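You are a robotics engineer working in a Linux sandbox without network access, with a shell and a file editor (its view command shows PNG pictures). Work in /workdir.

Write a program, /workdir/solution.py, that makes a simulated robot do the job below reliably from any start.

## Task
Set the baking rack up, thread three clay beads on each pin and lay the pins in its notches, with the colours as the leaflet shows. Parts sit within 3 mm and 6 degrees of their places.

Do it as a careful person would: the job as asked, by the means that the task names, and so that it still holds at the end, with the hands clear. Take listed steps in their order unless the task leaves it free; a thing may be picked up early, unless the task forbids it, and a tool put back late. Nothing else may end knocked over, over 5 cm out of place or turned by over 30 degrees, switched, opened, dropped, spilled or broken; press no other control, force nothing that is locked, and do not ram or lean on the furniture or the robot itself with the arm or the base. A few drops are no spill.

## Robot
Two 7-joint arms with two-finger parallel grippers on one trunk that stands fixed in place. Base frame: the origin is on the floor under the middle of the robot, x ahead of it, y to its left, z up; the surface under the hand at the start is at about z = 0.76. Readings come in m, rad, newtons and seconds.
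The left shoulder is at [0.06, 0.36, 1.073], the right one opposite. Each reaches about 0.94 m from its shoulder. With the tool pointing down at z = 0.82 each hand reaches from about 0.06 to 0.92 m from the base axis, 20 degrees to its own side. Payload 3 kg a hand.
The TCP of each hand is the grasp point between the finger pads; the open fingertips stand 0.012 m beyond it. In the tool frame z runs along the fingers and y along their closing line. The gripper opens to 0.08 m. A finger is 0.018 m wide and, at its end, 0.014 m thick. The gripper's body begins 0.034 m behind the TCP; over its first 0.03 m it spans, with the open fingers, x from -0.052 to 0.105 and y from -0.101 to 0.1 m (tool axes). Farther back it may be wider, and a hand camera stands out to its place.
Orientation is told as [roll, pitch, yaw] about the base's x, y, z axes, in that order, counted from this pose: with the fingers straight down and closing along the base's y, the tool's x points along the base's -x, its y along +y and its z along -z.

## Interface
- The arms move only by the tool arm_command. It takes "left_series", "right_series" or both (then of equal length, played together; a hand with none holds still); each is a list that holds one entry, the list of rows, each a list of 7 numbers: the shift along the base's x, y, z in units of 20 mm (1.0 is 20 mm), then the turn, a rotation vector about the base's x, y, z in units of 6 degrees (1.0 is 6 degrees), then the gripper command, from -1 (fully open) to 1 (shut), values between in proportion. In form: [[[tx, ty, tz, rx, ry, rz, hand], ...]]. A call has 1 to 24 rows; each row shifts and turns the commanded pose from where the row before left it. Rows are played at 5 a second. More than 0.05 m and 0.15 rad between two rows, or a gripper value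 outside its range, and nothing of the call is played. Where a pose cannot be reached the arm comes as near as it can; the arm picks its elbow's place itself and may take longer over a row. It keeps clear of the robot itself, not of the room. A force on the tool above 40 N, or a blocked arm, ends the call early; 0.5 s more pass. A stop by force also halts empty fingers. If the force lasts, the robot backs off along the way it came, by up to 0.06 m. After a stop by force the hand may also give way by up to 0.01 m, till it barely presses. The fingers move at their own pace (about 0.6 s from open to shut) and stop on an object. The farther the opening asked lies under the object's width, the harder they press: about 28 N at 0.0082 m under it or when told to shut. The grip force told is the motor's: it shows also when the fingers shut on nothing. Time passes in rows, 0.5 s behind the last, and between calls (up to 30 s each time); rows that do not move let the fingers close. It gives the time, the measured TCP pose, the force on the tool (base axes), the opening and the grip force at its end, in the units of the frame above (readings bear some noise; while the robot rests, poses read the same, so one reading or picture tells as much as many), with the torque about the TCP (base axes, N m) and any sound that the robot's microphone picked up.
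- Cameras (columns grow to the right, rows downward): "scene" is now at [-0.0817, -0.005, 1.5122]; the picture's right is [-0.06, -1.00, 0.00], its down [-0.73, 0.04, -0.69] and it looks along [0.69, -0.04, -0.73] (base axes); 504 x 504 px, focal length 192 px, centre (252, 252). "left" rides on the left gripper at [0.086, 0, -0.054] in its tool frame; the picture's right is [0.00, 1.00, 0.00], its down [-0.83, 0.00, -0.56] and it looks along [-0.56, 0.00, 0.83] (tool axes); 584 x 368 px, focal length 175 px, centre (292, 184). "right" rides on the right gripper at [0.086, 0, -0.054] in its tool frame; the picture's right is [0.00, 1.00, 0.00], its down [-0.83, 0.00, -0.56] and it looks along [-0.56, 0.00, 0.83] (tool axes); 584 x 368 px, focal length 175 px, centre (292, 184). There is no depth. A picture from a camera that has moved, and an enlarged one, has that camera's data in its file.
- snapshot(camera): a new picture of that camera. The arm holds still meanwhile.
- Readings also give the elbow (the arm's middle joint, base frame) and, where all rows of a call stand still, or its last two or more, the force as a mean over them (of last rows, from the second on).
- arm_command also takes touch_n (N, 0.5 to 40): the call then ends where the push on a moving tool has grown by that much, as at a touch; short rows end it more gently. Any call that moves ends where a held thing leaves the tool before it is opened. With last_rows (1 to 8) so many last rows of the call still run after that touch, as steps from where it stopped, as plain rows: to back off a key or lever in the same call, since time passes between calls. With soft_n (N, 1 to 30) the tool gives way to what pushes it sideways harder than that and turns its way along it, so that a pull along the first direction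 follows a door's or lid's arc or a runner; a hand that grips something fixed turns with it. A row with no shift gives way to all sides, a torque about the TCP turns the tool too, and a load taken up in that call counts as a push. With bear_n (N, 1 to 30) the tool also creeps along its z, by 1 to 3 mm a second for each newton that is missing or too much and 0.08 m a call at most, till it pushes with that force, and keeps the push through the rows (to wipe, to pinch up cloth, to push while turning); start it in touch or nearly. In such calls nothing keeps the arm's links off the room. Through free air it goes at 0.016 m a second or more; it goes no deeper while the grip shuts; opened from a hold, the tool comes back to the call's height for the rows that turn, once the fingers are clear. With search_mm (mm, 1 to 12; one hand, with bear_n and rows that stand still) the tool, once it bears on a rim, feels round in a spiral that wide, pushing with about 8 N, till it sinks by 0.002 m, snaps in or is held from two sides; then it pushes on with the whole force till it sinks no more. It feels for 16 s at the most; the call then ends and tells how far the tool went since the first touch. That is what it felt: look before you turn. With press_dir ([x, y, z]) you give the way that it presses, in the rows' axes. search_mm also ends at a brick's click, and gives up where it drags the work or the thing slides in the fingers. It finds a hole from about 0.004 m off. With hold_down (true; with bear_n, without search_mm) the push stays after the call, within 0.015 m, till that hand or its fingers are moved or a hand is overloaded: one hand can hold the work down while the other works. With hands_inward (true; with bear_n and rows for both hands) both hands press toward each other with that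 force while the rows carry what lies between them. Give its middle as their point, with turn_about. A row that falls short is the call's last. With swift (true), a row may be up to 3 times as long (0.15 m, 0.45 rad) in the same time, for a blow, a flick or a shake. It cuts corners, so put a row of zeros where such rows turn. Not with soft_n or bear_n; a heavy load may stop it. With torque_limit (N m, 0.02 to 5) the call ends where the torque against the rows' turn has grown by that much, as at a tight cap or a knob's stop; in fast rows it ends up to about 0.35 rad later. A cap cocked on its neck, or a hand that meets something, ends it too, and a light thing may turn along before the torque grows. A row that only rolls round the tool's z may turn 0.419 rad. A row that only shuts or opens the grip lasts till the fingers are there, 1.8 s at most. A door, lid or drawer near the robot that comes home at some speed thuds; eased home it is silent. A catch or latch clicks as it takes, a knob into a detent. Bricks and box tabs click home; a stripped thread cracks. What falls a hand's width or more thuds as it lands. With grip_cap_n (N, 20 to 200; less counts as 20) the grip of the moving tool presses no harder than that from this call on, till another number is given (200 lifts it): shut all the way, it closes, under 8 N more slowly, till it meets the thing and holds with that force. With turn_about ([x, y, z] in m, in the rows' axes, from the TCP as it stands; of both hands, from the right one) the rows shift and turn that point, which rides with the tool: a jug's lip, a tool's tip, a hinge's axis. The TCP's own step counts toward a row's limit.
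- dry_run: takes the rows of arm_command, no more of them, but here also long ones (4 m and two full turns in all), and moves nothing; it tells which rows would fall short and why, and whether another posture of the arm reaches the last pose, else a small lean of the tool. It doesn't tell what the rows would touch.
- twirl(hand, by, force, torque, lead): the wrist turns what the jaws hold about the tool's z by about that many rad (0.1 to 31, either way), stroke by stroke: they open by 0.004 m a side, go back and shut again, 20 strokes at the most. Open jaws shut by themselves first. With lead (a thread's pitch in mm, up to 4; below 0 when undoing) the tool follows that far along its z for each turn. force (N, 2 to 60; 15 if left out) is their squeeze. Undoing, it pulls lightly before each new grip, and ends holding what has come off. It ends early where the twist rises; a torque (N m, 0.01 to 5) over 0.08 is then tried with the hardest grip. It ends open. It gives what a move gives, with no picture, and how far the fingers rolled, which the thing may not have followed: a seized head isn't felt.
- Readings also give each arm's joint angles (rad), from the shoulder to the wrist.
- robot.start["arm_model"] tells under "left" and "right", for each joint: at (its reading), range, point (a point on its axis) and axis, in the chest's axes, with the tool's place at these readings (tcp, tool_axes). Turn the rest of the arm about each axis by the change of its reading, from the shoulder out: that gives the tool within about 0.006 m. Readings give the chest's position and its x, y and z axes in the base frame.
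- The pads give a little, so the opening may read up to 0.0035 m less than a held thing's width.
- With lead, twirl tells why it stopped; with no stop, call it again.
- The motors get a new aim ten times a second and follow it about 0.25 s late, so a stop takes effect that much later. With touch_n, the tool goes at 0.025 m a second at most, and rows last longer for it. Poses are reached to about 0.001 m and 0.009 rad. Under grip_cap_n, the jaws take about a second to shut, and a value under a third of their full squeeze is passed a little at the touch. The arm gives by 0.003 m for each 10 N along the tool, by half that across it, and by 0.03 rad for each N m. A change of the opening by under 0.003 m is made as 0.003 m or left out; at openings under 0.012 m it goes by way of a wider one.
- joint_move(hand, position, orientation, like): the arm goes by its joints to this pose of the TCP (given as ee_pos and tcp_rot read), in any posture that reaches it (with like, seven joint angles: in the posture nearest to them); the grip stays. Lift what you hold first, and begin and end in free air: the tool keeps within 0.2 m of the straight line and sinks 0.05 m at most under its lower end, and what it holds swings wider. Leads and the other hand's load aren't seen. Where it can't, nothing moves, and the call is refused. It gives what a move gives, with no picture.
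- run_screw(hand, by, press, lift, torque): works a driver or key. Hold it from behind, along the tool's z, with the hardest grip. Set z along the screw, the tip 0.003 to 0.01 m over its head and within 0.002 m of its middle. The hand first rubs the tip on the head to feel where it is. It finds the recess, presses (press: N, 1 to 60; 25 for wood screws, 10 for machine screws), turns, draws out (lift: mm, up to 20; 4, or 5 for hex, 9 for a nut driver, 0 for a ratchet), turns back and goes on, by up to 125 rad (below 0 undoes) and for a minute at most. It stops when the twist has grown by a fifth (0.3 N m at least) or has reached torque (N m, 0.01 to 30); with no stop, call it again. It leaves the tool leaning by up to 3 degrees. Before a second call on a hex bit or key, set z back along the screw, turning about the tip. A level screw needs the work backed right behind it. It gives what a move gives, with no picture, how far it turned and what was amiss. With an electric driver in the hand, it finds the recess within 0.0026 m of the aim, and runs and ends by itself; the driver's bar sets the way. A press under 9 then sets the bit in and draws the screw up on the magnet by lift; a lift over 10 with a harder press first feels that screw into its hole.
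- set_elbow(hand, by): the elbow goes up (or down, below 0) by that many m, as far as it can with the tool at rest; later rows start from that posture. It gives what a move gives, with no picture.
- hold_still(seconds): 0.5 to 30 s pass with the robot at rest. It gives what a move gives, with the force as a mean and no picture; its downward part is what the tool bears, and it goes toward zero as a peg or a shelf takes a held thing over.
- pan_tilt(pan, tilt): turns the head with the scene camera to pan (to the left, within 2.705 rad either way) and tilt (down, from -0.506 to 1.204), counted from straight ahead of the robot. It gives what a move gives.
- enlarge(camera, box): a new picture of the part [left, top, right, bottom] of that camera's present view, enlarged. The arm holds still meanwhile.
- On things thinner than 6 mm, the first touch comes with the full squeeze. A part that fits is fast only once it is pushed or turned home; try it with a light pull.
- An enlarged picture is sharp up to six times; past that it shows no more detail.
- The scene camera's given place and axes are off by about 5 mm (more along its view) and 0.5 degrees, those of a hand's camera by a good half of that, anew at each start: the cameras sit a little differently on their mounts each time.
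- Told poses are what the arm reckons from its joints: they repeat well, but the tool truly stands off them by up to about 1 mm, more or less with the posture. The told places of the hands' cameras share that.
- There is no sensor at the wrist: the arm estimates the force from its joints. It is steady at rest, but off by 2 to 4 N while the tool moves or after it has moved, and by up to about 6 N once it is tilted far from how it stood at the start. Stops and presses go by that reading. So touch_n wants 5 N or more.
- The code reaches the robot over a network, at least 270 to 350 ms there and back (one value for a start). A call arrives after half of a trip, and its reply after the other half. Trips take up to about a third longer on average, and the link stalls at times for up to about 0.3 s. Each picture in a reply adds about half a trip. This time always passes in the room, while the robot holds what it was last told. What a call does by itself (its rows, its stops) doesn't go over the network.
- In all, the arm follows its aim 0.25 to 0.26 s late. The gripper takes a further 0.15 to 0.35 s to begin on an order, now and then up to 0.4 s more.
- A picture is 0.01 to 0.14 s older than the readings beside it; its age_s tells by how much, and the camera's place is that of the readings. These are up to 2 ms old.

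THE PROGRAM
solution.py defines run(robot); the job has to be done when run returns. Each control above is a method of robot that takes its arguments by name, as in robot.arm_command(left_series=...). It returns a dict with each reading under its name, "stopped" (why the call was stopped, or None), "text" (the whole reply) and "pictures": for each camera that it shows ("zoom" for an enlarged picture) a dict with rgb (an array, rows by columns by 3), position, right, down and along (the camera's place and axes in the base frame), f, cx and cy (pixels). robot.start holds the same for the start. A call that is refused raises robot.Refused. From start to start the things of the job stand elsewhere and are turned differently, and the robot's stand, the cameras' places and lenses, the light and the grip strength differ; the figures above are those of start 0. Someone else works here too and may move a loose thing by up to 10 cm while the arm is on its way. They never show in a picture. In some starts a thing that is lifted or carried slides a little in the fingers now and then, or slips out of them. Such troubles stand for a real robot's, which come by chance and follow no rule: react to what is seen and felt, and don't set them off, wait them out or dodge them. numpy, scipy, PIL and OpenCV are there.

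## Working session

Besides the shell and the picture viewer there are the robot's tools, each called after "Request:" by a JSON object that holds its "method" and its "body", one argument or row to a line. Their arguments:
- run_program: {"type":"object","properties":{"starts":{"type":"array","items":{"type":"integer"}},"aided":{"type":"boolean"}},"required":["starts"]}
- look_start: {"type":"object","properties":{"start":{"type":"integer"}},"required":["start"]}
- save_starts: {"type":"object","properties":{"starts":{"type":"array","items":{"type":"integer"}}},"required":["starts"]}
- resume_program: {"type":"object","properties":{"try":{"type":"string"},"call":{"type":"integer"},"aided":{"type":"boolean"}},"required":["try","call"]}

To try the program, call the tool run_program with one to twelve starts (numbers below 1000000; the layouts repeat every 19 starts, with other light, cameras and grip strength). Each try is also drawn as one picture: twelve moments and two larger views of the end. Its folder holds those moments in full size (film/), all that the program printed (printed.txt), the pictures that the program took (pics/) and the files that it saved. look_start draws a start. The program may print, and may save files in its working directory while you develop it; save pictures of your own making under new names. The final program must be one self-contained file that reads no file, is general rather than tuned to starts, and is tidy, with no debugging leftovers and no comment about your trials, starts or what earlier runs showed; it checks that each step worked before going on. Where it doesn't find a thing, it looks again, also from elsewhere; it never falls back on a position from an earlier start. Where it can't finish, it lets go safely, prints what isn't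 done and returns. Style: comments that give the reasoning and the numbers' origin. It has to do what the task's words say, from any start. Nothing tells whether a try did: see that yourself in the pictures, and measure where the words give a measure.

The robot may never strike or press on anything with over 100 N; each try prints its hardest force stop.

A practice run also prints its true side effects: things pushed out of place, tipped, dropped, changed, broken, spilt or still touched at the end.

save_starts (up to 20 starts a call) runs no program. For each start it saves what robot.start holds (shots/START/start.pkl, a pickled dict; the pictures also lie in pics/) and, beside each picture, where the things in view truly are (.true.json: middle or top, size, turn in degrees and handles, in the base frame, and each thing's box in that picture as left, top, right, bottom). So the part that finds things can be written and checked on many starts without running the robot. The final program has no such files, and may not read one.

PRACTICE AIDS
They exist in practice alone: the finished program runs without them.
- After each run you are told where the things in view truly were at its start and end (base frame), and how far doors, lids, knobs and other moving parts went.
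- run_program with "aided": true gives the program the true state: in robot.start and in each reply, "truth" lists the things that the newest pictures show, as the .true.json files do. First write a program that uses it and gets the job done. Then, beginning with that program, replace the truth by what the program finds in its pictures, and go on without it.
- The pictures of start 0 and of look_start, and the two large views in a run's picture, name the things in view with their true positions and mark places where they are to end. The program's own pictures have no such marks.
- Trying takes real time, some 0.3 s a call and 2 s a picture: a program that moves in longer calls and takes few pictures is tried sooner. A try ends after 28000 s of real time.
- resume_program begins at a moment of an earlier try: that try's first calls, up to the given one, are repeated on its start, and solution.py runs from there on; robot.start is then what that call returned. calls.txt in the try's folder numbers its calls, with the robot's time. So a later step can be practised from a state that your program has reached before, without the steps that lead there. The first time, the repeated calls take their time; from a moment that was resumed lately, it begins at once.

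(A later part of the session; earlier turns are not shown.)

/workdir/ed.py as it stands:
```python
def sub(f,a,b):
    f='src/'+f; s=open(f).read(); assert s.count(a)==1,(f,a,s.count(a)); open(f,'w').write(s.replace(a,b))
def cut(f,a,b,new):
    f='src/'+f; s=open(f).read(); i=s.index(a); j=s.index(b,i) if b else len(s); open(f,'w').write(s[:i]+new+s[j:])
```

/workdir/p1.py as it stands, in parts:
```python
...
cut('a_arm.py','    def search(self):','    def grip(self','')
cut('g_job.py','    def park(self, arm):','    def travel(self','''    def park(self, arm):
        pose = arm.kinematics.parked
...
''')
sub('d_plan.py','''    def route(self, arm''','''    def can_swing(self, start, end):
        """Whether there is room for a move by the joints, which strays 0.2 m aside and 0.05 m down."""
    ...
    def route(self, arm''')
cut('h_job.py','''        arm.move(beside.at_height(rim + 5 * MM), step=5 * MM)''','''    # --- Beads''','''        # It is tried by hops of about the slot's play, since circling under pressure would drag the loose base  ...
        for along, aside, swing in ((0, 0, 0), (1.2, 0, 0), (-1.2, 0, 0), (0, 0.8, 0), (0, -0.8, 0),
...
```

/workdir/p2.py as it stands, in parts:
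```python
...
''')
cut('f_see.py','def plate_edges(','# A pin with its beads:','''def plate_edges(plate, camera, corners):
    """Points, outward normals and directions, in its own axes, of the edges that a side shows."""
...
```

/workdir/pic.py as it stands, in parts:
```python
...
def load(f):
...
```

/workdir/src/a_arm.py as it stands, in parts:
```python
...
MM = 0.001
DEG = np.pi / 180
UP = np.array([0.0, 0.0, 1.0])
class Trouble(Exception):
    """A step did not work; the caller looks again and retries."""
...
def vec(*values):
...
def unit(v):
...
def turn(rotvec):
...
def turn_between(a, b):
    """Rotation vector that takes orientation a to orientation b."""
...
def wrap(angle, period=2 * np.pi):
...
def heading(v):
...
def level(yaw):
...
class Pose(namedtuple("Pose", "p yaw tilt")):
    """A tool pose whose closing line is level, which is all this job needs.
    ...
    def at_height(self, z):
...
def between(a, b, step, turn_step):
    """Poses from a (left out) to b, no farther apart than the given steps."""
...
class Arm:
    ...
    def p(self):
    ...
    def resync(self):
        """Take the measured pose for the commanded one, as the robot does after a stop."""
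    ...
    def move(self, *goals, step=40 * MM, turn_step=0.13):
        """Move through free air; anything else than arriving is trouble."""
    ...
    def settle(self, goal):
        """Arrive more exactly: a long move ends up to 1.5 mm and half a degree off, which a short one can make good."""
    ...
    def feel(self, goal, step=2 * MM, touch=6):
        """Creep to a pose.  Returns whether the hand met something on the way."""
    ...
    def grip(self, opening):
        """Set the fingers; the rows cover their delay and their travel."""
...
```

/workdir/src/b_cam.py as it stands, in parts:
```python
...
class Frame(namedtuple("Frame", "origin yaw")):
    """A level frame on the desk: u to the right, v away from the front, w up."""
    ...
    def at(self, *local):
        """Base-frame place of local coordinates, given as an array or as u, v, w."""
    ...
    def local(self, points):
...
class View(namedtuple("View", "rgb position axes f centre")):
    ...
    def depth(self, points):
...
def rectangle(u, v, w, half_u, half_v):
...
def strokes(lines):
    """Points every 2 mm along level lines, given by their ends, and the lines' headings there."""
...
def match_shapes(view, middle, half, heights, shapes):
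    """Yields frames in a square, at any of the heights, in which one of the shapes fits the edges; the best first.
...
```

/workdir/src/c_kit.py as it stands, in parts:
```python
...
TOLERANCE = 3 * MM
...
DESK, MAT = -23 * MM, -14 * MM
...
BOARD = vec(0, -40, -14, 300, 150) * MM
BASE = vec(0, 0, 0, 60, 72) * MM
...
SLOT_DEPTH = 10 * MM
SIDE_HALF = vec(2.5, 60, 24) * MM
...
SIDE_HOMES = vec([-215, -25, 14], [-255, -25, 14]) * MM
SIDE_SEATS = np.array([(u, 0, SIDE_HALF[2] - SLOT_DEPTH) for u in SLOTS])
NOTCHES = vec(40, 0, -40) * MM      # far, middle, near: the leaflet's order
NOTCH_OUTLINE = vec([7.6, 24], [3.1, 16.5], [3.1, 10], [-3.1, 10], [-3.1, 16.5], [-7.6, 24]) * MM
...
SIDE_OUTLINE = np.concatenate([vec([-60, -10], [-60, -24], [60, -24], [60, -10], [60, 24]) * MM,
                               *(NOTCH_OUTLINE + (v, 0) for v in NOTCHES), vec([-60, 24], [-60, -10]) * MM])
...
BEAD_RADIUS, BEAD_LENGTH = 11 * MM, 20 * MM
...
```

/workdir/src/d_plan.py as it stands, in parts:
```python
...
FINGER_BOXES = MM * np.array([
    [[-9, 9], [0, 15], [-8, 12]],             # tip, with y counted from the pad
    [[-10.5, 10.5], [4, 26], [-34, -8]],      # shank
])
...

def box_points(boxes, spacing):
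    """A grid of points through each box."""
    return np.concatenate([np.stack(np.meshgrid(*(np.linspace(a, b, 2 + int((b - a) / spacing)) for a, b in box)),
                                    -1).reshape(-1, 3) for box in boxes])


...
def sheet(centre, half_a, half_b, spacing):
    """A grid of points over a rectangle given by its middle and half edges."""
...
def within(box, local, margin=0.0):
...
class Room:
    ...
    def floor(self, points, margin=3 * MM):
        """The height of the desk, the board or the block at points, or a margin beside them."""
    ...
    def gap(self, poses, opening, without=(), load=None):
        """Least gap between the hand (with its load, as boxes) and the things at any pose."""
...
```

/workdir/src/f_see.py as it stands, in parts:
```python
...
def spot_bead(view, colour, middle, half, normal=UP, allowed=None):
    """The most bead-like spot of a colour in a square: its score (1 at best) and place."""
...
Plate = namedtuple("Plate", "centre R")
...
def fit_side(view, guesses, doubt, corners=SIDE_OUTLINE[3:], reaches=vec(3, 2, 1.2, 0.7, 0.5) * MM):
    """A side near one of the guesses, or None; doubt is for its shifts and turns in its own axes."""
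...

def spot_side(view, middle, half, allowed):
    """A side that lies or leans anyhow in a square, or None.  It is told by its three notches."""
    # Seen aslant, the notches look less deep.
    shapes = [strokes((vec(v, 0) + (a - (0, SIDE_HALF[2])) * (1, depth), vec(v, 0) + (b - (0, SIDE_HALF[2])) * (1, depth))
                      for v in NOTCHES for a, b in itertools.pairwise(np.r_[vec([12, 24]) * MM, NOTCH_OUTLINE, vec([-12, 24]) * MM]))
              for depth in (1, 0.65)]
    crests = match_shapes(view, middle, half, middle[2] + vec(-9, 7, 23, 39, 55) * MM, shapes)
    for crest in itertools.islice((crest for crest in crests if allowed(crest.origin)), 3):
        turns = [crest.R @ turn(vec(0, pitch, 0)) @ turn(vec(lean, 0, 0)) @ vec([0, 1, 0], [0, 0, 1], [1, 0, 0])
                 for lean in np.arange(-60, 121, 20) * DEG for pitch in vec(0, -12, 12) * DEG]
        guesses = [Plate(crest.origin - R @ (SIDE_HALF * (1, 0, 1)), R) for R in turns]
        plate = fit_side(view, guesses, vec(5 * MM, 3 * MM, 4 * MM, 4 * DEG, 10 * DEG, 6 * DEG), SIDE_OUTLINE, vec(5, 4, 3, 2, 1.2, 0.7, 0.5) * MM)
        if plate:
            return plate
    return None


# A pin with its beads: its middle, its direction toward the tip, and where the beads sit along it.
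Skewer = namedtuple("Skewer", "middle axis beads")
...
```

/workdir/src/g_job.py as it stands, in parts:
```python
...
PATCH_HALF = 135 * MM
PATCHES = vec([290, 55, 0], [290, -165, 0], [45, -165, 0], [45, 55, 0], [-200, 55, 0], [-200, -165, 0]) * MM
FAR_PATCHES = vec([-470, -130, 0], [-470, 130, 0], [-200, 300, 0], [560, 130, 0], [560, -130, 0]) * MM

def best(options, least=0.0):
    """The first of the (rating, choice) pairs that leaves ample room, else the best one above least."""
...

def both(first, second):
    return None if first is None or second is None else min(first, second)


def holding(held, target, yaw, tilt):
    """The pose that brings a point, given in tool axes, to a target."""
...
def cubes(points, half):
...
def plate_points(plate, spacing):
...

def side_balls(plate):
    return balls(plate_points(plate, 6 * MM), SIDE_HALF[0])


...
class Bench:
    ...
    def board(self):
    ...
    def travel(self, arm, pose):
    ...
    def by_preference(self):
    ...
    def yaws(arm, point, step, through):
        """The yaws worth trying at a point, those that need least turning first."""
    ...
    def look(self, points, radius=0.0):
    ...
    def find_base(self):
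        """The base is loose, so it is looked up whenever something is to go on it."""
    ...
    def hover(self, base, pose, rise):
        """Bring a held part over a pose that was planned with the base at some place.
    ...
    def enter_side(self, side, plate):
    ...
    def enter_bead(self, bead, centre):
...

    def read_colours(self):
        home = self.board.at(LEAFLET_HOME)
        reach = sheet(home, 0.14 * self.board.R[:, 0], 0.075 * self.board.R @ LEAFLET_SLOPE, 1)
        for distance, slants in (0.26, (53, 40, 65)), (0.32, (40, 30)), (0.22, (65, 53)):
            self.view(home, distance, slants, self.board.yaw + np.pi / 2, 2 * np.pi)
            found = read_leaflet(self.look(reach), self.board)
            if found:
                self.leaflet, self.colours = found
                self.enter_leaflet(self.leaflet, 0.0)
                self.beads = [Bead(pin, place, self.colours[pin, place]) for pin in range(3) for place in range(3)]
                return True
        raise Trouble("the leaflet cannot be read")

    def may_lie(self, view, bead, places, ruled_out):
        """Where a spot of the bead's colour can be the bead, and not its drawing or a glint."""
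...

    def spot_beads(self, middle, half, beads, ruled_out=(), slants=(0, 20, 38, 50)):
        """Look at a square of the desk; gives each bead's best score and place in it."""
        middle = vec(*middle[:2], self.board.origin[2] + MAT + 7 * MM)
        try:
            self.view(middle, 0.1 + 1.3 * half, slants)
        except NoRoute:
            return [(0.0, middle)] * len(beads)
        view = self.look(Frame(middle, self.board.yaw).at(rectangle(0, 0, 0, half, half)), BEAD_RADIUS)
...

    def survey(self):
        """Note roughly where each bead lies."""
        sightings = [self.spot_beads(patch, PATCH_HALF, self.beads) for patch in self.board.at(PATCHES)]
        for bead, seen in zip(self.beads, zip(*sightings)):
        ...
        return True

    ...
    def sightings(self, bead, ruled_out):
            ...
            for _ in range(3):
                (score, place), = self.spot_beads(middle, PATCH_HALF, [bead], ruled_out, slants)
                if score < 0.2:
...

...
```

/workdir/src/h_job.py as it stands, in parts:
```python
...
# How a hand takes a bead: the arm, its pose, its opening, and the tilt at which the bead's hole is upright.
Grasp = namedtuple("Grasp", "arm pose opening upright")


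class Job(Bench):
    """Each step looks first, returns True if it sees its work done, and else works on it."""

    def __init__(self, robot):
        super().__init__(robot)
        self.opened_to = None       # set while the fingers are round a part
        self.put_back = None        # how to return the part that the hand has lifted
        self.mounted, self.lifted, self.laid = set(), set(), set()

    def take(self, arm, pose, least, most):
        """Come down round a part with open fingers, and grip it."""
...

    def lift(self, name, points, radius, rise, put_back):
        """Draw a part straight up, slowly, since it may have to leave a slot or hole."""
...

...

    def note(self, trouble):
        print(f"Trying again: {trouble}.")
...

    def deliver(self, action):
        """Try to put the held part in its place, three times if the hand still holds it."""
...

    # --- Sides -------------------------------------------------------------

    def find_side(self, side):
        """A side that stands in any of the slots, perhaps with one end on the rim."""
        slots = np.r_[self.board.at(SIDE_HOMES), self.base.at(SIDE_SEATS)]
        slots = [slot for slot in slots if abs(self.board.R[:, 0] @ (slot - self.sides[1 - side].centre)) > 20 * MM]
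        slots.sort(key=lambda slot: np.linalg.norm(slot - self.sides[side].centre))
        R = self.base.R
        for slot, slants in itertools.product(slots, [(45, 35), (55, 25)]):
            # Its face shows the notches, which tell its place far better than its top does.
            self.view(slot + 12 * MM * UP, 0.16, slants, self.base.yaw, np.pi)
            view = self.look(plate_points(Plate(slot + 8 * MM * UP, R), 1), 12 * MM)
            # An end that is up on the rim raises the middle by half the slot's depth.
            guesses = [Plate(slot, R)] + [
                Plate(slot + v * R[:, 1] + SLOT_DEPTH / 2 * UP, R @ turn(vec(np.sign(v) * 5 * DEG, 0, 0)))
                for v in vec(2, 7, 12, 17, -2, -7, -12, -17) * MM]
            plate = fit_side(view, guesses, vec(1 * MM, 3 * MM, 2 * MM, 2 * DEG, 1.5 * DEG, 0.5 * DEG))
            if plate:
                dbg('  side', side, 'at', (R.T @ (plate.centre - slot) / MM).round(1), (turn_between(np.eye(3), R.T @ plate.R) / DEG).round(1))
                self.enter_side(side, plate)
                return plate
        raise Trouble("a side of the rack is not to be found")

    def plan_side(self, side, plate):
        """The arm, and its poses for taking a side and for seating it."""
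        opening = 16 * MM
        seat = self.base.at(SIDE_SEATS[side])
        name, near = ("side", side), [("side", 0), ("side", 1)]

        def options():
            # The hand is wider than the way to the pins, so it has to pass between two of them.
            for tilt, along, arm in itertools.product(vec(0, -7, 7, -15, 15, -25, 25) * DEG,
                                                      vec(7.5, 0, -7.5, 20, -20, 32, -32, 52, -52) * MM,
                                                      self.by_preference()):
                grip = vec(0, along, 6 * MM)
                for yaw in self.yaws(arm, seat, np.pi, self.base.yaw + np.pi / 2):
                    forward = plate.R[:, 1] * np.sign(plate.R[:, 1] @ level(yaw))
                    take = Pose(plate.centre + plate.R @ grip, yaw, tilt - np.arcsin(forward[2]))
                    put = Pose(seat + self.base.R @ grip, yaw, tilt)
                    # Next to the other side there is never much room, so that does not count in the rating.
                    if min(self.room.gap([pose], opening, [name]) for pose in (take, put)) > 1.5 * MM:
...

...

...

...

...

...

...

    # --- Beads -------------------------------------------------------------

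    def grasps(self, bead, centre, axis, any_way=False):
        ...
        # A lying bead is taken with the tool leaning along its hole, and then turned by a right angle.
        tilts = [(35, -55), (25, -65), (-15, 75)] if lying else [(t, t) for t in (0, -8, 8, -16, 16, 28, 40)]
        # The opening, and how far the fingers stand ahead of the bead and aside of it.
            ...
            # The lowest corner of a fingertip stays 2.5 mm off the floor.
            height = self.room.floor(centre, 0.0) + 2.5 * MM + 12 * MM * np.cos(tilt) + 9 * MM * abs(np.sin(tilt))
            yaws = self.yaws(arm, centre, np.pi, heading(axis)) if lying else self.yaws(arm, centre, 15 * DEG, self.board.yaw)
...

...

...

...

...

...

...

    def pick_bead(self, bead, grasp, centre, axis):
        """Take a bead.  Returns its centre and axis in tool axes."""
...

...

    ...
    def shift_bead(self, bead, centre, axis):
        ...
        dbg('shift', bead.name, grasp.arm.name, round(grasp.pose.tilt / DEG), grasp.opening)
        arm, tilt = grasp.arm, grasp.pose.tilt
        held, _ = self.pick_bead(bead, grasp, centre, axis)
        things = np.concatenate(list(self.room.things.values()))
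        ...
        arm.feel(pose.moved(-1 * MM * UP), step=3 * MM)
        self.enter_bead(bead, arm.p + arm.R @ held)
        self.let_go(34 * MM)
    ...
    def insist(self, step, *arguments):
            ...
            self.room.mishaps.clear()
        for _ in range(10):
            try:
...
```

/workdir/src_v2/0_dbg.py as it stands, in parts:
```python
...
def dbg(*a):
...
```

```bash
cd /workdir; cat > p3.py <<'E'
from ed import *
cut('h_job.py','    def lift(self, name','    def note(self','''    def lift(self, name, points, radius, rise, put_back=None):
        """Draw a part straight up, slowly, since it may have to leave a slot or hole."""
        arm = self.active
        self.room.things.pop(name, None)
        self.load, self.taken_at, self.put_back = cubes((points - arm.p) @ arm.R, radius), arm.pose, put_back
        arm.move(arm.pose.moved(rise * UP), step=5 * MM)

    def let_go(self, opening=None):
        arm = self.active
        arm.grip(opening or self.opened_to)
        self.load = self.opened_to = None
        arm.move(arm.pose.moved(40 * MM * UP), step=15 * MM)

    def set_down(self, useful=lambda pose: True):
        """Lower the held part onto a free spot of the mat, leaning as it did when it was taken."""
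        arm, tilt = self.active, self.taken_at.tilt
        middles, corners = self.load.mean(2), box_points(self.load, 1)
        things = np.concatenate(list(self.room.things.values()))
        spots = self.board.at(sheet(vec(0.06, -0.04, MAT), vec(0.2, 0, 0), vec(0, 0.1, 0), 20 * MM)).reshape(-1, 3)

        def options():
            for spot in sorted(spots, key=lambda spot: np.linalg.norm(spot - self.board.origin)):
                for yaw in self.yaws(arm, spot, 45 * DEG, self.board.yaw):
                    pose = holding(middles.mean(0), spot, yaw, tilt)
                    pose = pose.at_height(spot[2] - (corners @ pose.R[2]).min())
                    points = pose.p + middles @ pose.R.T
                    # A finger's width and more stays free all round.
                    if (np.linalg.norm((points[:, None] - things[:, :3])[..., :2], axis=2).min() > 40 * MM
                            and np.ptp(np.r_[self.room.floor(points, 35 * MM), self.room.floor(points, -15 * MM)]) == 0):
                        rating = self.room.rate(arm, pose.moved(3 * MM * UP), self.opened_to)
                        yield rating and rating * useful(pose), pose

        pose = best(options())
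        if pose is None:
            raise Trouble("there is no free spot on the mat")
        self.travel(arm, pose.moved(30 * MM * UP))
        arm.feel(pose.moved(-4 * MM * UP), step=3 * MM)

    def clear_hand(self):
        """After a step broke off: put back what the hand still holds, or else set it down, and come up."""
        if self.load is not None and self.active.holds:
            put_back, self.put_back = self.put_back or self.set_down, None
            put_back()
        if self.opened_to:
            self.let_go()

''')
sub('h_job.py','''        self.put_back = None        # how to return the part that the hand has lifted
''','''        self.taken_at = None        # the pose in which the hand has lifted a part
        self.put_back = None        # how to return that part
''')
cut('h_job.py','    def take(self','    def lift(self','''    def take(self, arm, pose, least, most, lower=0.0):
        """Come down round a part with open fingers, and grip it; they may go lower to feel for the floor."""
        self.opened_to = arm.opening
        arm.settle(pose.at_height(arm.p[2]))
        if arm.feel(pose.moved(-lower * UP), step=4 * MM, touch=8):
            if arm.p[2] - pose.p[2] > 2 * MM:
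                raise Trouble("the fingers met something on their way down")
            pose = pose.at_height(arm.p[2] + 1 * MM)
        arm.settle(pose)
        if not least < arm.grip(0.0) < most:
            raise Trouble(f"the fingers closed to {arm.width / MM:.1f} mm")

''')
cut('h_job.py','    # --- Sides ---','    # --- Beads ---','''    # --- Sides -------------------------------------------------------------

    def plan_side(self, side, plate):
        """The arm, its opening, and its poses for taking a side by its faces and for seating it; or None."""
        normal, lengthwise, up = plate.R.T
        # The closing fingers right a side that leans.
        opening = 16 * MM + 50 * MM * abs(normal[2])
        seat = self.base.at(SIDE_SEATS[side])
        name, near = ("side", side), [("side", 0), ("side", 1)]

        def rate(arm, pose):
            # Next to the other side there is never much room, so that does not count in the rating.
            return self.room.rate(arm, pose, opening, near) if self.room.gap([pose], opening, [name]) > 1.5 * MM else None

        def options():
            # The hand is wider than the way to the pins, so it has to pass between two of them.
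            for tilt, along, arm in itertools.product(vec(0, -7, 7, -15, 15, -25, 25, 35, 45) * DEG,
                                                      vec(7.5, 0, -7.5, 20, -20, 32, -32, 52, -52) * MM,
                                                      self.by_preference()):
                for yaw in self.yaws(arm, plate.centre, np.pi, heading(normal) + np.pi / 2):
                    pitch = np.arctan2(up @ level(yaw), up[2])
                    forward = lengthwise * np.sign(lengthwise @ (np.cos(pitch) * level(yaw) - np.sin(pitch) * UP))
                    take = Pose(plate.centre + along * forward + 6 * MM * up, yaw, tilt + pitch)
                    rating = rate(arm, take) if abs(take.tilt) < 80 * DEG else None
                    for turned in sorted(self.yaws(arm, seat, np.pi, self.base.yaw + np.pi / 2) if rating else (),
                                         key=lambda turned: abs(turned - yaw)):
                        put = Pose(seat + along * level(turned) + 6 * MM * UP, turned, tilt)
                        # The farther from its middle a side is held, the more a slight turn moves its far end.
                        worth = (1 - 3 * abs(along)) * (1 - 0.02 * abs(turned - yaw))
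                        yield both(rating, rate(arm, put), worth), (arm, opening, take, put)

        return best(options())

    def mount_side(self, side):
        """Stand a side in its slot in the base."""
        self.find_base()
        plate = self.find_side(side)
        base, seat = self.base, self.base.at(SIDE_SEATS[side])
        if np.linalg.norm(plate.centre - seat) < TOLERANCE and abs(plate.R[2, 1]) < 1.5 * DEG and is_upright(plate):
            self.mounted.add(side)
            return True
        plan = self.plan_side(side, plate) if abs(plate.R[2, 0]) < np.sin(30 * DEG) else None
        if plan is None:
            return self.raise_side(side, plate)
        arm, arm.opening, take, put = plan
        dbg('side', side, arm.name, round(take.tilt / DEG), round(put.tilt / DEG), (self.base.local(put.p) / MM).round())
        self.travel(arm, take.moved(40 * MM * UP))
        self.take(arm, take, 2.5 * MM, 7 * MM)
        put = put.moved(put.R @ (take.R.T @ (arm.p - take.p) * vec(1, 0, 1)))
        take = take._replace(p=arm.p)
        # Between the fingers it stands square.
        points = plate_points(plate, 20 * MM)
        points -= np.outer((points - arm.p) @ arm.R[:, 1], arm.R[:, 1])

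        def put_back():
            self.travel(arm, take.moved(45 * MM * UP))
            self.insert_side(take, take.R[:, 1], SEATING_HOPS)

        def seat_it(attempt):
            # If it has slid along in the fingers, the slot lies a little aside.
            aside = (0, 5, -5)[attempt] * MM * base.R[:, 1]
            self.insert_side(self.hover(base, put.moved(aside), 55 * MM), put.R[:, 1], SEATING_HOPS)

        in_slot = np.linalg.norm(self.free_slots(side) - plate.centre, axis=1).min() < 20 * MM
        self.lift(("side", side), points, 5 * MM, 35 * MM, put_back if in_slot else None)
        self.deliver(seat_it)
        self.enter_side(side, Plate(self.base.at(SIDE_SEATS[side]), self.base.R))
        self.let_go()

    def insert_side(self, put, across, hops):
        """Feel a held side into a slot, which is only 1.5 mm wider."""
        arm = self.active
        # Setting it down beside the slot levels it, and tells how far it hangs below the fingers.
        beside = put.moved(8 * MM * across)
        arm.move(beside.at_height(arm.p[2]), beside.moved(30 * MM * UP), step=10 * MM)
        if not arm.feel(beside.moved(-3 * MM * UP), touch=8):
            raise Trouble("the side does not come down beside its slot")
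        rim = arm.p[2]
        # It is tried by hops, since circling under pressure would drag the loose base along.
        for aside, along, swing in hops:
            aim = Pose(Frame(put.p, heading(across)).at(aside * MM, along * MM, 0), put.yaw + swing * DEG, put.tilt)
            arm.move(arm.pose.at_height(rim + 4 * MM), step=5 * MM)
            arm.settle(aim.at_height(rim + 4 * MM))
            arm.feel(aim.at_height(rim - SLOT_DEPTH - 1 * MM), touch=8)
            dbg('  insert rim', round((rim - put.p[2]) / MM, 1), (self.base.R.T @ (arm.p - put.p) / MM).round(1), arm.force)
            # Caught in the slot's mouth, it stops up to 3 mm under the rim.
            if arm.p[2] < rim - 3.5 * MM:
                return
        raise Trouble("the side does not go into its slot")

    # --- A side that has fallen --------------------------------------------

    def edge_grasps(self, side, plate, tilts):
        """Rated ways to take a side by its long edges, as (arm, opening, pose)."""
        lengthwise = plate.R[:, 1]
        half_width, half_height = np.abs(np.array([level(heading(lengthwise) + np.pi / 2), UP]) @ plate.R * (1, 0, 1)) @ SIDE_HALF
        opening = 2 * half_width + 14 * MM
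        # The fingers need the edge between two notches, or between a notch and an end.
        for tilt, along, arm in itertools.product(tilts, vec(20, -20, 54, -54) * MM, self.by_preference()):
            point = plate.centre + along * lengthwise
            for yaw in self.yaws(arm, point, np.pi, heading(lengthwise)):
                footprint = Frame(point, yaw).at(rectangle(0, 0, 0, 9 * MM, opening / 2 + 15 * MM))
                tips = max(self.room.floor(footprint).max() + 1.5 * MM, point[2] - half_height - 5 * MM)
                pose = Pose(point, yaw, tilt).at_height(tips + finger_drop(tilt))
                # The heights seen are good to 2 mm, and the fingers are to hold the lower edge as well.
                if tips < point[2] - half_height + 4.5 * MM:
                    yield self.room.rate(arm, pose, opening, [("side", side)]), (arm, opening, pose)

    def plan_standing(self, side, plate):
        """The grasp for a side that lies flat, the pose that stands it on end in a slot, and how it stands then."""
        onward = {}

        def options():
            for tilt, upright in np.array(QUARTER_TURNS) * DEG:
                for rating, (arm, opening, take) in self.edge_grasps(side, plate, [tilt]):
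                    # The half that is held has to be the one that goes up.
                    if rating is None or ((take.p - plate.centre) @ level(take.yaw) > 0) != (upright < tilt):
                        continue
                    centre, R = take.R.T @ (plate.centre - take.p), take.R.T @ plate.R
                    for k, slot in enumerate(self.free_slots(side)):
                        frame = self.board if k < 2 else self.base
                        middle = slot + (SIDE_HALF[1] - SIDE_HALF[2]) * UP
                        for yaw in self.yaws(arm, slot, np.pi, frame.yaw):
                            put = holding(centre, middle, yaw, upright + wrap(-np.arctan2(R[0, 1], R[2, 1]) - upright, np.pi))
                            standing, fit = Plate(middle, put.R @ R), self.room.rate(arm, put, opening, [("side", side)])
                            key = k, standing.R[:, 2] @ frame.R[:, 1] > 0
                            if fit is not None and key not in onward:
                                onward[key] = self.plan_side(side, standing) is not None
                            yield both(rating, fit, onward.get(key, 0)), (arm, opening, take, put, standing)

        return best(options())

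    def raise_side(self, side, plate):
        """Bring a fallen side a step nearer to where it can be taken by its faces.

        The hand is too wide to get a finger under it.  So it is taken by its
        edges and stood on end in a slot; before that it may have to be laid
        flat in the open, and before that to be pushed out of a gap.
        """
        plan = self.plan_standing(side, plate) if abs(plate.R[2, 0]) > np.cos(10 * DEG) else None
        grasp = plan[:3] if plan else best(self.edge_grasps(side, plate, vec(0, 15, -15, 30) * DEG))
        if grasp is None:
            return self.push_side(side, plate)
        arm, arm.opening, take = grasp
        dbg('edge grasp', arm.name, round(take.tilt / DEG), plan and (round(plan[3].tilt / DEG), (self.board.local(plan[4].centre) / MM).round()))
        self.travel(arm, take.moved(40 * MM * UP))
        self.take(arm, take, 2.5 * MM, 52 * MM, lower=3 * MM)
        centre, R = arm.R.T @ (plate.centre - arm.p), arm.R.T @ plate.R
        self.lift(("side", side), plate_points(plate, 20 * MM), 5 * MM, 25 * MM)
        if plan:
            put, standing = plan[3:]
            self.travel(arm, put.moved(45 * MM * UP))
            self.insert_side(put, level(put.yaw), STANDING_HOPS)
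            self.enter_side(side, standing)
        else:
            def flat(pose):
                return Plate((pose.p + pose.R @ centre) * (1, 1, 0) + (self.board.origin[2] + MAT + SIDE_HALF[0]) * UP,
                             np.c_[UP, level(pose.yaw), np.cross(UP, level(pose.yaw))])

            self.set_down(lambda pose: any(rating for rating, _ in self.edge_grasps(side, flat(pose), [QUARTER_TURNS[0][0] * DEG])))
            self.enter_side(side, Plate(arm.p + arm.R @ centre, arm.R @ R))
        self.let_go()

    def push_side(self, side, plate):
        """Push a side along its length until the fingers find room beside it."""
        name, opening = ("side", side), 4 * MM
        lengthwise = level(heading(plate.R[:, 1]))
        points = plate_points(plate, 10 * MM)
        others = np.concatenate([things for other, things in self.room.things.items() if other != name])
        sunk = max((self.room.floor(points, 0.0) - points[:, 2]).max(), 0)

        def options():
            for way in lengthwise, -lengthwise:
                for shift in np.arange(20, 160, 10) * MM:
                    moved, there = Plate(plate.centre + shift * way, plate.R), points + shift * way
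                    near = np.linalg.norm(there[:, None] - others[:, :3], axis=2).min(0) < others[:, 3]
                    # A bead in the way is pushed along; anything else ends the way, as does the board's edge.
                    if ((self.room.floor(there, -2 * MM) - there[:, 2]).max() > sunk + 3 * MM or (others[near, 3] < BEAD_RADIUS).any()
                            or not within(BOARD, self.board.local(moved.centre), -30 * MM)):
                        break
                    if best(self.edge_grasps(side, moved, vec(0, 15, -15, 30) * DEG)):
                        yield from pushes(way, shift + 10 * MM)
                        break

        def pushes(way, shift):
            end = plate.centre - SIDE_HALF[1] * plate.R[:, 1] * np.sign(plate.R[:, 1] @ way)
            # The fingertips start 5 mm clear of its end and pass over the highest floor on their way.
            start, length = end - 21 * MM * way, shift + 5 * MM
            track = np.linspace(start, start + length * way, 20)
            tips = max(self.room.floor(track).max() + 1.5 * MM, end[2] - 8 * MM)
            for tilt, arm in itertools.product(vec(0, -15, 15, -30, 30) * DEG, self.by_preference()):
                for yaw in self.yaws(arm, start, np.pi / 2, heading(way)):
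                    first = Pose(start, yaw, tilt).at_height(tips + finger_drop(tilt))
                    last = first.moved(length * way)
                    if tips < end[2] + 1.5 * MM and self.room.gap(between(first, last, 8 * MM, 1), opening, [name]) > 3 * MM:
                        yield both(*(self.room.rate(arm, pose, opening, [name]) for pose in (first, last)), 1 - 2 * shift), (arm, first, last)

        choice = best(options())
        if choice is None:
            raise Trouble("no hand can get at the fallen side")
        arm, first, last = choice
        dbg('push', arm.name, round(first.tilt / DEG), (self.board.R.T @ (last.p - first.p) / MM).round())
        arm.opening = opening
        self.travel(arm, first.moved(40 * MM * UP))
        self.opened_to = opening
        arm.settle(first.moved(40 * MM * UP))
        arm.feel(first, step=4 * MM, touch=8)
        arm.resync()
        arm.feel(last.at_height(arm.p[2]), step=4 * MM, touch=12)
        way = unit(last.p - first.p)
        self.enter_side(side, Plate(plate.centre + ((arm.p - first.p) @ way - 5 * MM) * way, plate.R))
        arm.move(arm.pose.moved(-5 * MM * way), step=3 * MM)
        self.let_go()

''')
sub('h_job.py','''Grasp = namedtuple("Grasp", "arm pose opening upright")
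''','''Grasp = namedtuple("Grasp", "arm pose opening upright")
# Tilts before and after turning a part upright; the camera must not dip to the floor in either.
QUARTER_TURNS = (35, -55), (25, -65), (-15, 75)
# Where a side is tried, by about a slot's play: across (mm), along (mm) and turned (degrees).
SEATING_HOPS = (0, 0, 0), (0, 1.2, 0), (0, -1.2, 0), (0.8, 0, 0), (-0.8, 0, 0), (0, 0, 0.5), (0, 0, -0.5), (0, 3, 0), (0, -3, 0)
STANDING_HOPS = [(k * sign, 0, 0) for k in np.arange(0, 7, 1.1) for sign in (1, -1)]
''')
sub('h_job.py','''        tilts = [(35, -55), (25, -65), (-15, 75)] if lying''','''        tilts = QUARTER_TURNS if lying''')
sub('h_job.py','''2.5 * MM + 12 * MM * np.cos(tilt) + 9 * MM * abs(np.sin(tilt))''','''2.5 * MM + finger_drop(tilt)''')
sub('d_plan.py','''def box_points(''','''def finger_drop(tilt):
    """How far the lowest corner of a fingertip stands under the grasp point."""
    return FINGER_BOXES[0, 2, 1] * np.cos(tilt) + FINGER_BOXES[0, 0, 1] * abs(np.sin(tilt))


def box_points(''')
cut('h_job.py','''        arm, tilt = grasp.arm, grasp.pose.tilt
        held, _ = self.pick_bead''','''        self.enter_bead(bead, arm.p + arm.R @ held)''','''        arm = grasp.arm
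        held, _ = self.pick_bead(bead, grasp, centre, axis)
        self.set_down()
''')
sub('g_job.py','''def both(first, second):
    return None if first is None or second is None else min(first, second)''','''def both(first, second, worth=1.0):
    return None if first is None or second is None else min(first, second) * worth''')
sub('g_job.py','''def side_balls(plate):''','''def is_upright(plate):
    return plate.R[2, 2] > np.cos(6 * DEG)


def side_balls(plate):''')
sub('g_job.py','''    def read_colours(self):''','''    def free_slots(self, side):
        """Where a side's middle would be in each slot that the other side does not take up."""
        slots = np.r_[self.board.at(SIDE_HOMES), self.base.at(SIDE_SEATS)]
        return slots[np.linalg.norm(slots - self.sides[1 - side].centre, axis=1) > 20 * MM]

    def side_in_slot(self, side):
        """A side that stands in any of the slots, perhaps with one end on the rim; or None."""
        slots = sorted(self.free_slots(side), key=lambda slot: np.linalg.norm(slot - self.sides[side].centre))
        for slot, slants in itertools.product(slots, [(45, 35), (55, 25)]):
            frame = self.frame_of(slot)
            # Its face shows the notches, which tell its place far better than its top does.
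            try:
                self.view(slot + 12 * MM * UP, 0.16, slants, frame.yaw, np.pi)
            except NoRoute:
                continue
            R = frame.R
            view = self.look(plate_points(Plate(slot + 8 * MM * UP, R), 1), 12 * MM)
            # An end that is up on the rim raises the middle by half the slot's depth.
            guesses = [Plate(slot, R)] + [
                Plate(slot + v * R[:, 1] + SLOT_DEPTH / 2 * UP, R @ turn(vec(np.sign(v) * 5 * DEG, 0, 0)))
                for v in vec(2, 7, 12, 17, -2, -7, -12, -17) * MM]
            plate = fit_side(view, guesses, vec(1 * MM, 3 * MM, 2 * MM, 2 * DEG, 1.5 * DEG, 0.5 * DEG))
            if plate:
                dbg('  side', side, 'at', (R.T @ (plate.centre - slot) / MM).round(1), (turn_between(np.eye(3), R.T @ plate.R) / DEG).round(1))
                return plate
        return None

    def frame_of(self, slot):
        return self.base if within(BASE, self.base.local(slot)) else self.board

    def measure_side(self, side, plate):
        """A close look at a side that is out of its slot and about where it is thought to be; or None."""
        normal = plate.R[:, 0] * np.copysign(1, plate.R[2, 0])
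        self.enter_side(side, plate)
        for step, unlike in (np.pi if normal[2] < 0.3 else 2 * np.pi, ()), (30 * DEG, [heading(normal)]):
            try:
                self.view(plate.centre, 0.19, (35, 45, 25), heading(-normal), step, unlike)
            except NoRoute:
                continue
            view = self.look(plate.centre, 70 * MM)
            found = (fit_side(view, [Plate(plate.centre, plate.R @ turn(swing)) for swing in ROUGH_SWINGS], *ROUGH_FIT)
                     or spot_side(view, plate.centre, self.board.origin[2], 50 * MM, self.sides[1 - side]))
            if found:
                dbg('  loose side', (self.board.local(found.centre) / MM).round(1), (self.board.R.T @ found.R).round(2).T.tolist())
                return found
        self.room.things.pop(("side", side))
        return None

    def fallen_side(self, side):
        """A side that lies or leans anywhere, or None."""
        # One that stands up shows its notches only from aside.
        looks = [((0, 20, 38), None, 30 * DEG)] + [((35, 45, 25), self.board.yaw + k * np.pi / 2, np.pi) for k in range(2)]
        for patches in FALL_PATCHES, np.r_[PATCHES, FAR_PATCHES]:
            for (slants, facing, step), middle in itertools.product(looks, self.board.at(patches)):
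                try:
                    view = self.overlook(middle, slants, facing, step)
                except NoRoute:
                    continue
                plate = spot_side(view, middle, self.board.origin[2], PATCH_HALF, self.sides[1 - side])
                plate = plate and self.measure_side(side, plate)
                if plate:
                    return plate
        return None

    def find_side(self, side):
        known = self.sides[side]
        plate = not is_upright(known) and self.measure_side(side, known) or self.side_in_slot(side)
        fallen = plate is None
        plate = plate or self.fallen_side(side)
        if plate is None:
            raise Trouble("a side of the rack is not to be found")
        self.enter_side(side, plate)
        if fallen:
            self.survey()       # it may have knocked beads aside
        return plate

    def overlook(self, middle, slants, facing=None, step=30 * DEG):
        """A picture of the patch of the desk round a point."""
        middle = vec(*middle[:2], self.board.origin[2] + MAT + 7 * MM)
        self.view(middle, 0.1 + 1.3 * PATCH_HALF, slants, facing, step)
        return self.look(Frame(middle, self.board.yaw).at(rectangle(0, 0, 0, PATCH_HALF, PATCH_HALF)), BEAD_RADIUS)

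    def read_colours(self):''')
cut('g_job.py','    def spot_beads(self','    def survey','''    def spot_beads(self, middle, beads, ruled_out=(), slants=(0, 20, 38, 50)):
        """Look at a patch of the desk; gives each bead's best score and place in it."""
        middle = vec(*middle[:2], self.board.origin[2] + MAT + 7 * MM)
        try:
            view = self.overlook(middle, slants)
        except NoRoute:
            return [(0.0, middle)] * len(beads)
        return [spot_bead(view, bead.colour, middle, 1.3 * PATCH_HALF, UP,
                          lambda places: self.may_lie(view, bead, places, ruled_out)) for bead in beads]

''')
sub('g_job.py','self.spot_beads(patch, PATCH_HALF, self.beads)','self.spot_beads(patch, self.beads)')
sub('g_job.py','self.spot_beads(middle, PATCH_HALF, [bead]','self.spot_beads(middle, [bead]')
sub('g_job.py','''FAR_PATCHES =''','''FALL_PATCHES = vec([-170, -25, 0], [0, -10, 0]) * MM      # under the way from holder and block to the base
FAR_PATCHES =''')
cut('f_see.py','def spot_side(','# A pin with its beads:','''# For a side that is out of its slot: turns to start from, then the doubt, the outline and the reaches of the fit.
ROUGH_SWINGS = np.r_[np.zeros((1, 3)), np.diag([5, 10, 5]), -np.diag([5, 10, 5])] * DEG
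ROUGH_FIT = vec(5 * MM, 3 * MM, 4 * MM, 4 * DEG, 10 * DEG, 6 * DEG), SIDE_OUTLINE, vec(5, 4, 3, 2, 1.2, 0.7, 0.5) * MM


def spot_side(view, middle, z, half, other):
    """A side that lies or leans anyhow in a square about height z, and is not the other one; or None."""
    # It is told by its three notches, which look less deep when they are seen aslant.
    notch = np.r_[vec([12, 24]) * MM, NOTCH_OUTLINE, vec([-12, 24]) * MM] - (0, SIDE_HALF[2])
    shapes = [strokes(line for v in NOTCHES for line in itertools.pairwise(notch * (1, depth) + (v, 0))) for depth in (1, 0.65)]
    crests = match_shapes(view, middle, half, z + vec(-9, 7, 23, 39, 55) * MM, shapes)
    other_crest = other.centre + SIDE_HALF[2] * other.R[:, 2]
    crests = (crest for crest in crests if np.linalg.norm(np.cross(other_crest - crest.origin, unit(crest.origin - view.position))) > 15 * MM)
    for crest in itertools.islice(crests, 3):
        turns = [crest.R @ turn(vec(0, pitch, 0)) @ turn(vec(lean, 0, 0)) @ vec([0, 1, 0], [0, 0, 1], [1, 0, 0])
                 for lean in np.arange(-60, 121, 20) * DEG for pitch in vec(0, -12, 12) * DEG]
        plate = fit_side(view, [Plate(crest.origin - R @ (SIDE_HALF * (1, 0, 1)), R) for R in turns], *ROUGH_FIT)
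        if plate and np.linalg.norm(np.cross(other.centre - plate.centre, other.R[:, 1])) > 12 * MM:
            return plate
    return None


''')
sub('h_job.py','''frame = self.board if k < 2 else self.base''','''frame = self.frame_of(slot)''')
sub('h_job.py','for _ in range(10):','for _ in range(14):')
E
python3 p3.py; cat sim.py
```

```text
"""offline planning check for all layouts"""
from dev import *
import dev
from tab import things
dev._quiet=True
class Rb:
    def __init__(s,st): s.start=pickle.load(open(f'shots/{st}/start.pkl','rb'))
def setup(st):
    j=Job(Rb(st)); j.furnish(true_board(st)); j.active=j.arms[0]
    T=things(st)
    lf=[t for t in T if 'leaflet' in t['name']]
    bs=[t for t in T if t['name']=='clay bead']
    j.beads=[Bead(k//3,k%3,None) for k in range(len(bs))]
    for b,t in zip(j.beads,bs): j.enter_bead(b,vec(*t['centre'])); b.t=t
    return j
if __name__=='__main__':
  for st in map(int,sys.argv[1:]):
    j=setup(st); t0=time.time(); out=[]
    for side in range(2):
        arm,take,put=j.plan_side(side,j.sides[side]); out.append('%s t%d v%d'%(arm.name[0],round(put.tilt/DEG),round(j.base.local(put.p)[1]/MM)))
        j.enter_side(side,Plate(j.base.at(SIDE_SEATS[side]),j.base.R))
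    for p in range(3): j.enter_pin(p,j.pins[p]._replace(beads=STACKED))
    for b in j.beads:
        top=0
        for r,g in j.grasps(b,b.centre,UP):
            top=max(top,r or 0)
            if top>1.8: break
        if top<1.8: out.append('%s %.2f'%((j.board.local(b.centre)/MM).round(),top))
    print(st,len(j.beads),round(time.time()-t0,1),out)
```

```bash
cd /workdir && ls && wc -l src/*.py && cat mk.sh && cat sim.py && cat x_drop.py
```

```text
__pycache__
cal.pkl
cal2.pkl
dev.py
ed.py
lib0.py
mk.sh
mont.py
p1.py
p2.py
p3.py
pic.py
pics
rec.py
runs
shots
sim.py
solution.py
src
src_v1
src_v2
start0
t1.py
t2.py
t_board.py
t_cal.py
t_col.py
t_fing.py
t_fing2.py
t_fing3.py
t_ik.py
t_ins.py
t_leaf.py
t_log.py
t_m.py
t_m2.py
t_m3.py
t_plate.py
t_shape.py
t_survey.py
t_truth.py
tab.py
v
x_base.py
x_drop.py
x_ins.py
x_jm.py
x_side.py
x_survey.py
x_thread.py
     7 src/0_dbg.py
   302 src/a_arm.py
   218 src/b_cam.py
    53 src/c_kit.py
   158 src/d_plan.py
    72 src/e_eye.py
   365 src/f_see.py
   419 src/g_job.py
   693 src/h_job.py
  2287 total
#!/bin/sh
cat src/[0a-h]_*.py "$@" rec.py > solution.py
"""offline planning check for all layouts"""
from dev import *
import dev
from tab import things
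dev._quiet=True
class Rb:
    def __init__(s,st): s.start=pickle.load(open(f'shots/{st}/start.pkl','rb'))
def setup(st):
    j=Job(Rb(st)); j.furnish(true_board(st)); j.active=j.arms[0]
    T=things(st)
    lf=[t for t in T if 'leaflet' in t['name']]
    bs=[t for t in T if t['name']=='clay bead']
    j.beads=[Bead(k//3,k%3,None) for k in range(len(bs))]
    for b,t in zip(j.beads,bs): j.enter_bead(b,vec(*t['centre'])); b.t=t
    return j
if __name__=='__main__':
  for st in map(int,sys.argv[1:]):
    j=setup(st); t0=time.time(); out=[]
    for side in range(2):
        arm,take,put=j.plan_side(side,j.sides[side]); out.append('%s t%d v%d'%(arm.name[0],round(put.tilt/DEG),round(j.base.local(put.p)[1]/MM)))
        j.enter_side(side,Plate(j.base.at(SIDE_SEATS[side]),j.base.R))
    for p in range(3): j.enter_pin(p,j.pins[p]._replace(beads=STACKED))
    for b in j.beads:
        top=0
        for r,g in j.grasps(b,b.centre,UP):
            top=max(top,r or 0)
            if top>1.8: break
        if top<1.8: out.append('%s %.2f'%((j.board.local(b.centre)/MM).round(),top))
    print(st,len(j.beads),round(time.time()-t0,1),out)
def run(robot):
    job = Job(robot)
    rng = np.random.default_rng(int(abs(robot.start['pictures']['scene']['position'][0])*1e6))
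    for step in job.calibrate, job.find_kit:
        job.insist(step)
    job.leaflet = Frame(job.board.at(LEAFLET_HOME), job.board.yaw)
    hover = job.hover
    class Dropped(Exception): pass
    def drop(base, pose, rise):
        arm = job.active
        poses = arm.path(job.room.route(arm, pose.moved(rise * UP), job.load), 40 * MM) + [pose.moved(rise * UP)] * 2
        k = rng.integers(0, len(poses) - 1)
        rows = np.array(arm.rows(poses[:k + 3])[arm.name + '_series'][0]); rows[k:, 6] = 0.5
        arm.readings.update(robot.arm_command(**{arm.name + '_series': [rows[:24].tolist()]}))
        arm.opening = 20 * MM; arm.resync(); job.load = job.opened_to = None
        arm.move(arm.pose.at_height(0.99))
        dbg('DROP', k, len(poses))
        raise Dropped
    first = rng.integers(0, 2)
    if first:
        job.insist(job.mount_side, 0)
    job.hover = drop
    for side in range(first, 2):
        try: job.mount_side(side)
        except Dropped: pass
        except Trouble: return
        for u in -0.17, 0.0:
            m = job.board.at(u, -0.025, 0)
            job.view(m, 0.3, (0, 20, 38)); job.look(job.board.at(rectangle(u, -0.025, 0, 0.13, 0.13)))
        T = [t for t in job.arms[0].readings['truth'] if 'side' in t['name'] and t['tilt'] > 2]
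        dbg(T)
        for t in T:
            c = np.array(t['centre']); job.room.things['x', side] = balls(c + sheet(0 * c, vec(.06, 0, 0), vec(0, .06, 0), .01), .02)
            yaws = []
            for k in range(2):
                job.view(c, 0.2, (20, 35, 0), unlike=yaws); yaws.append(job.active.pose.yaw); job.look(c, 70 * MM)
```

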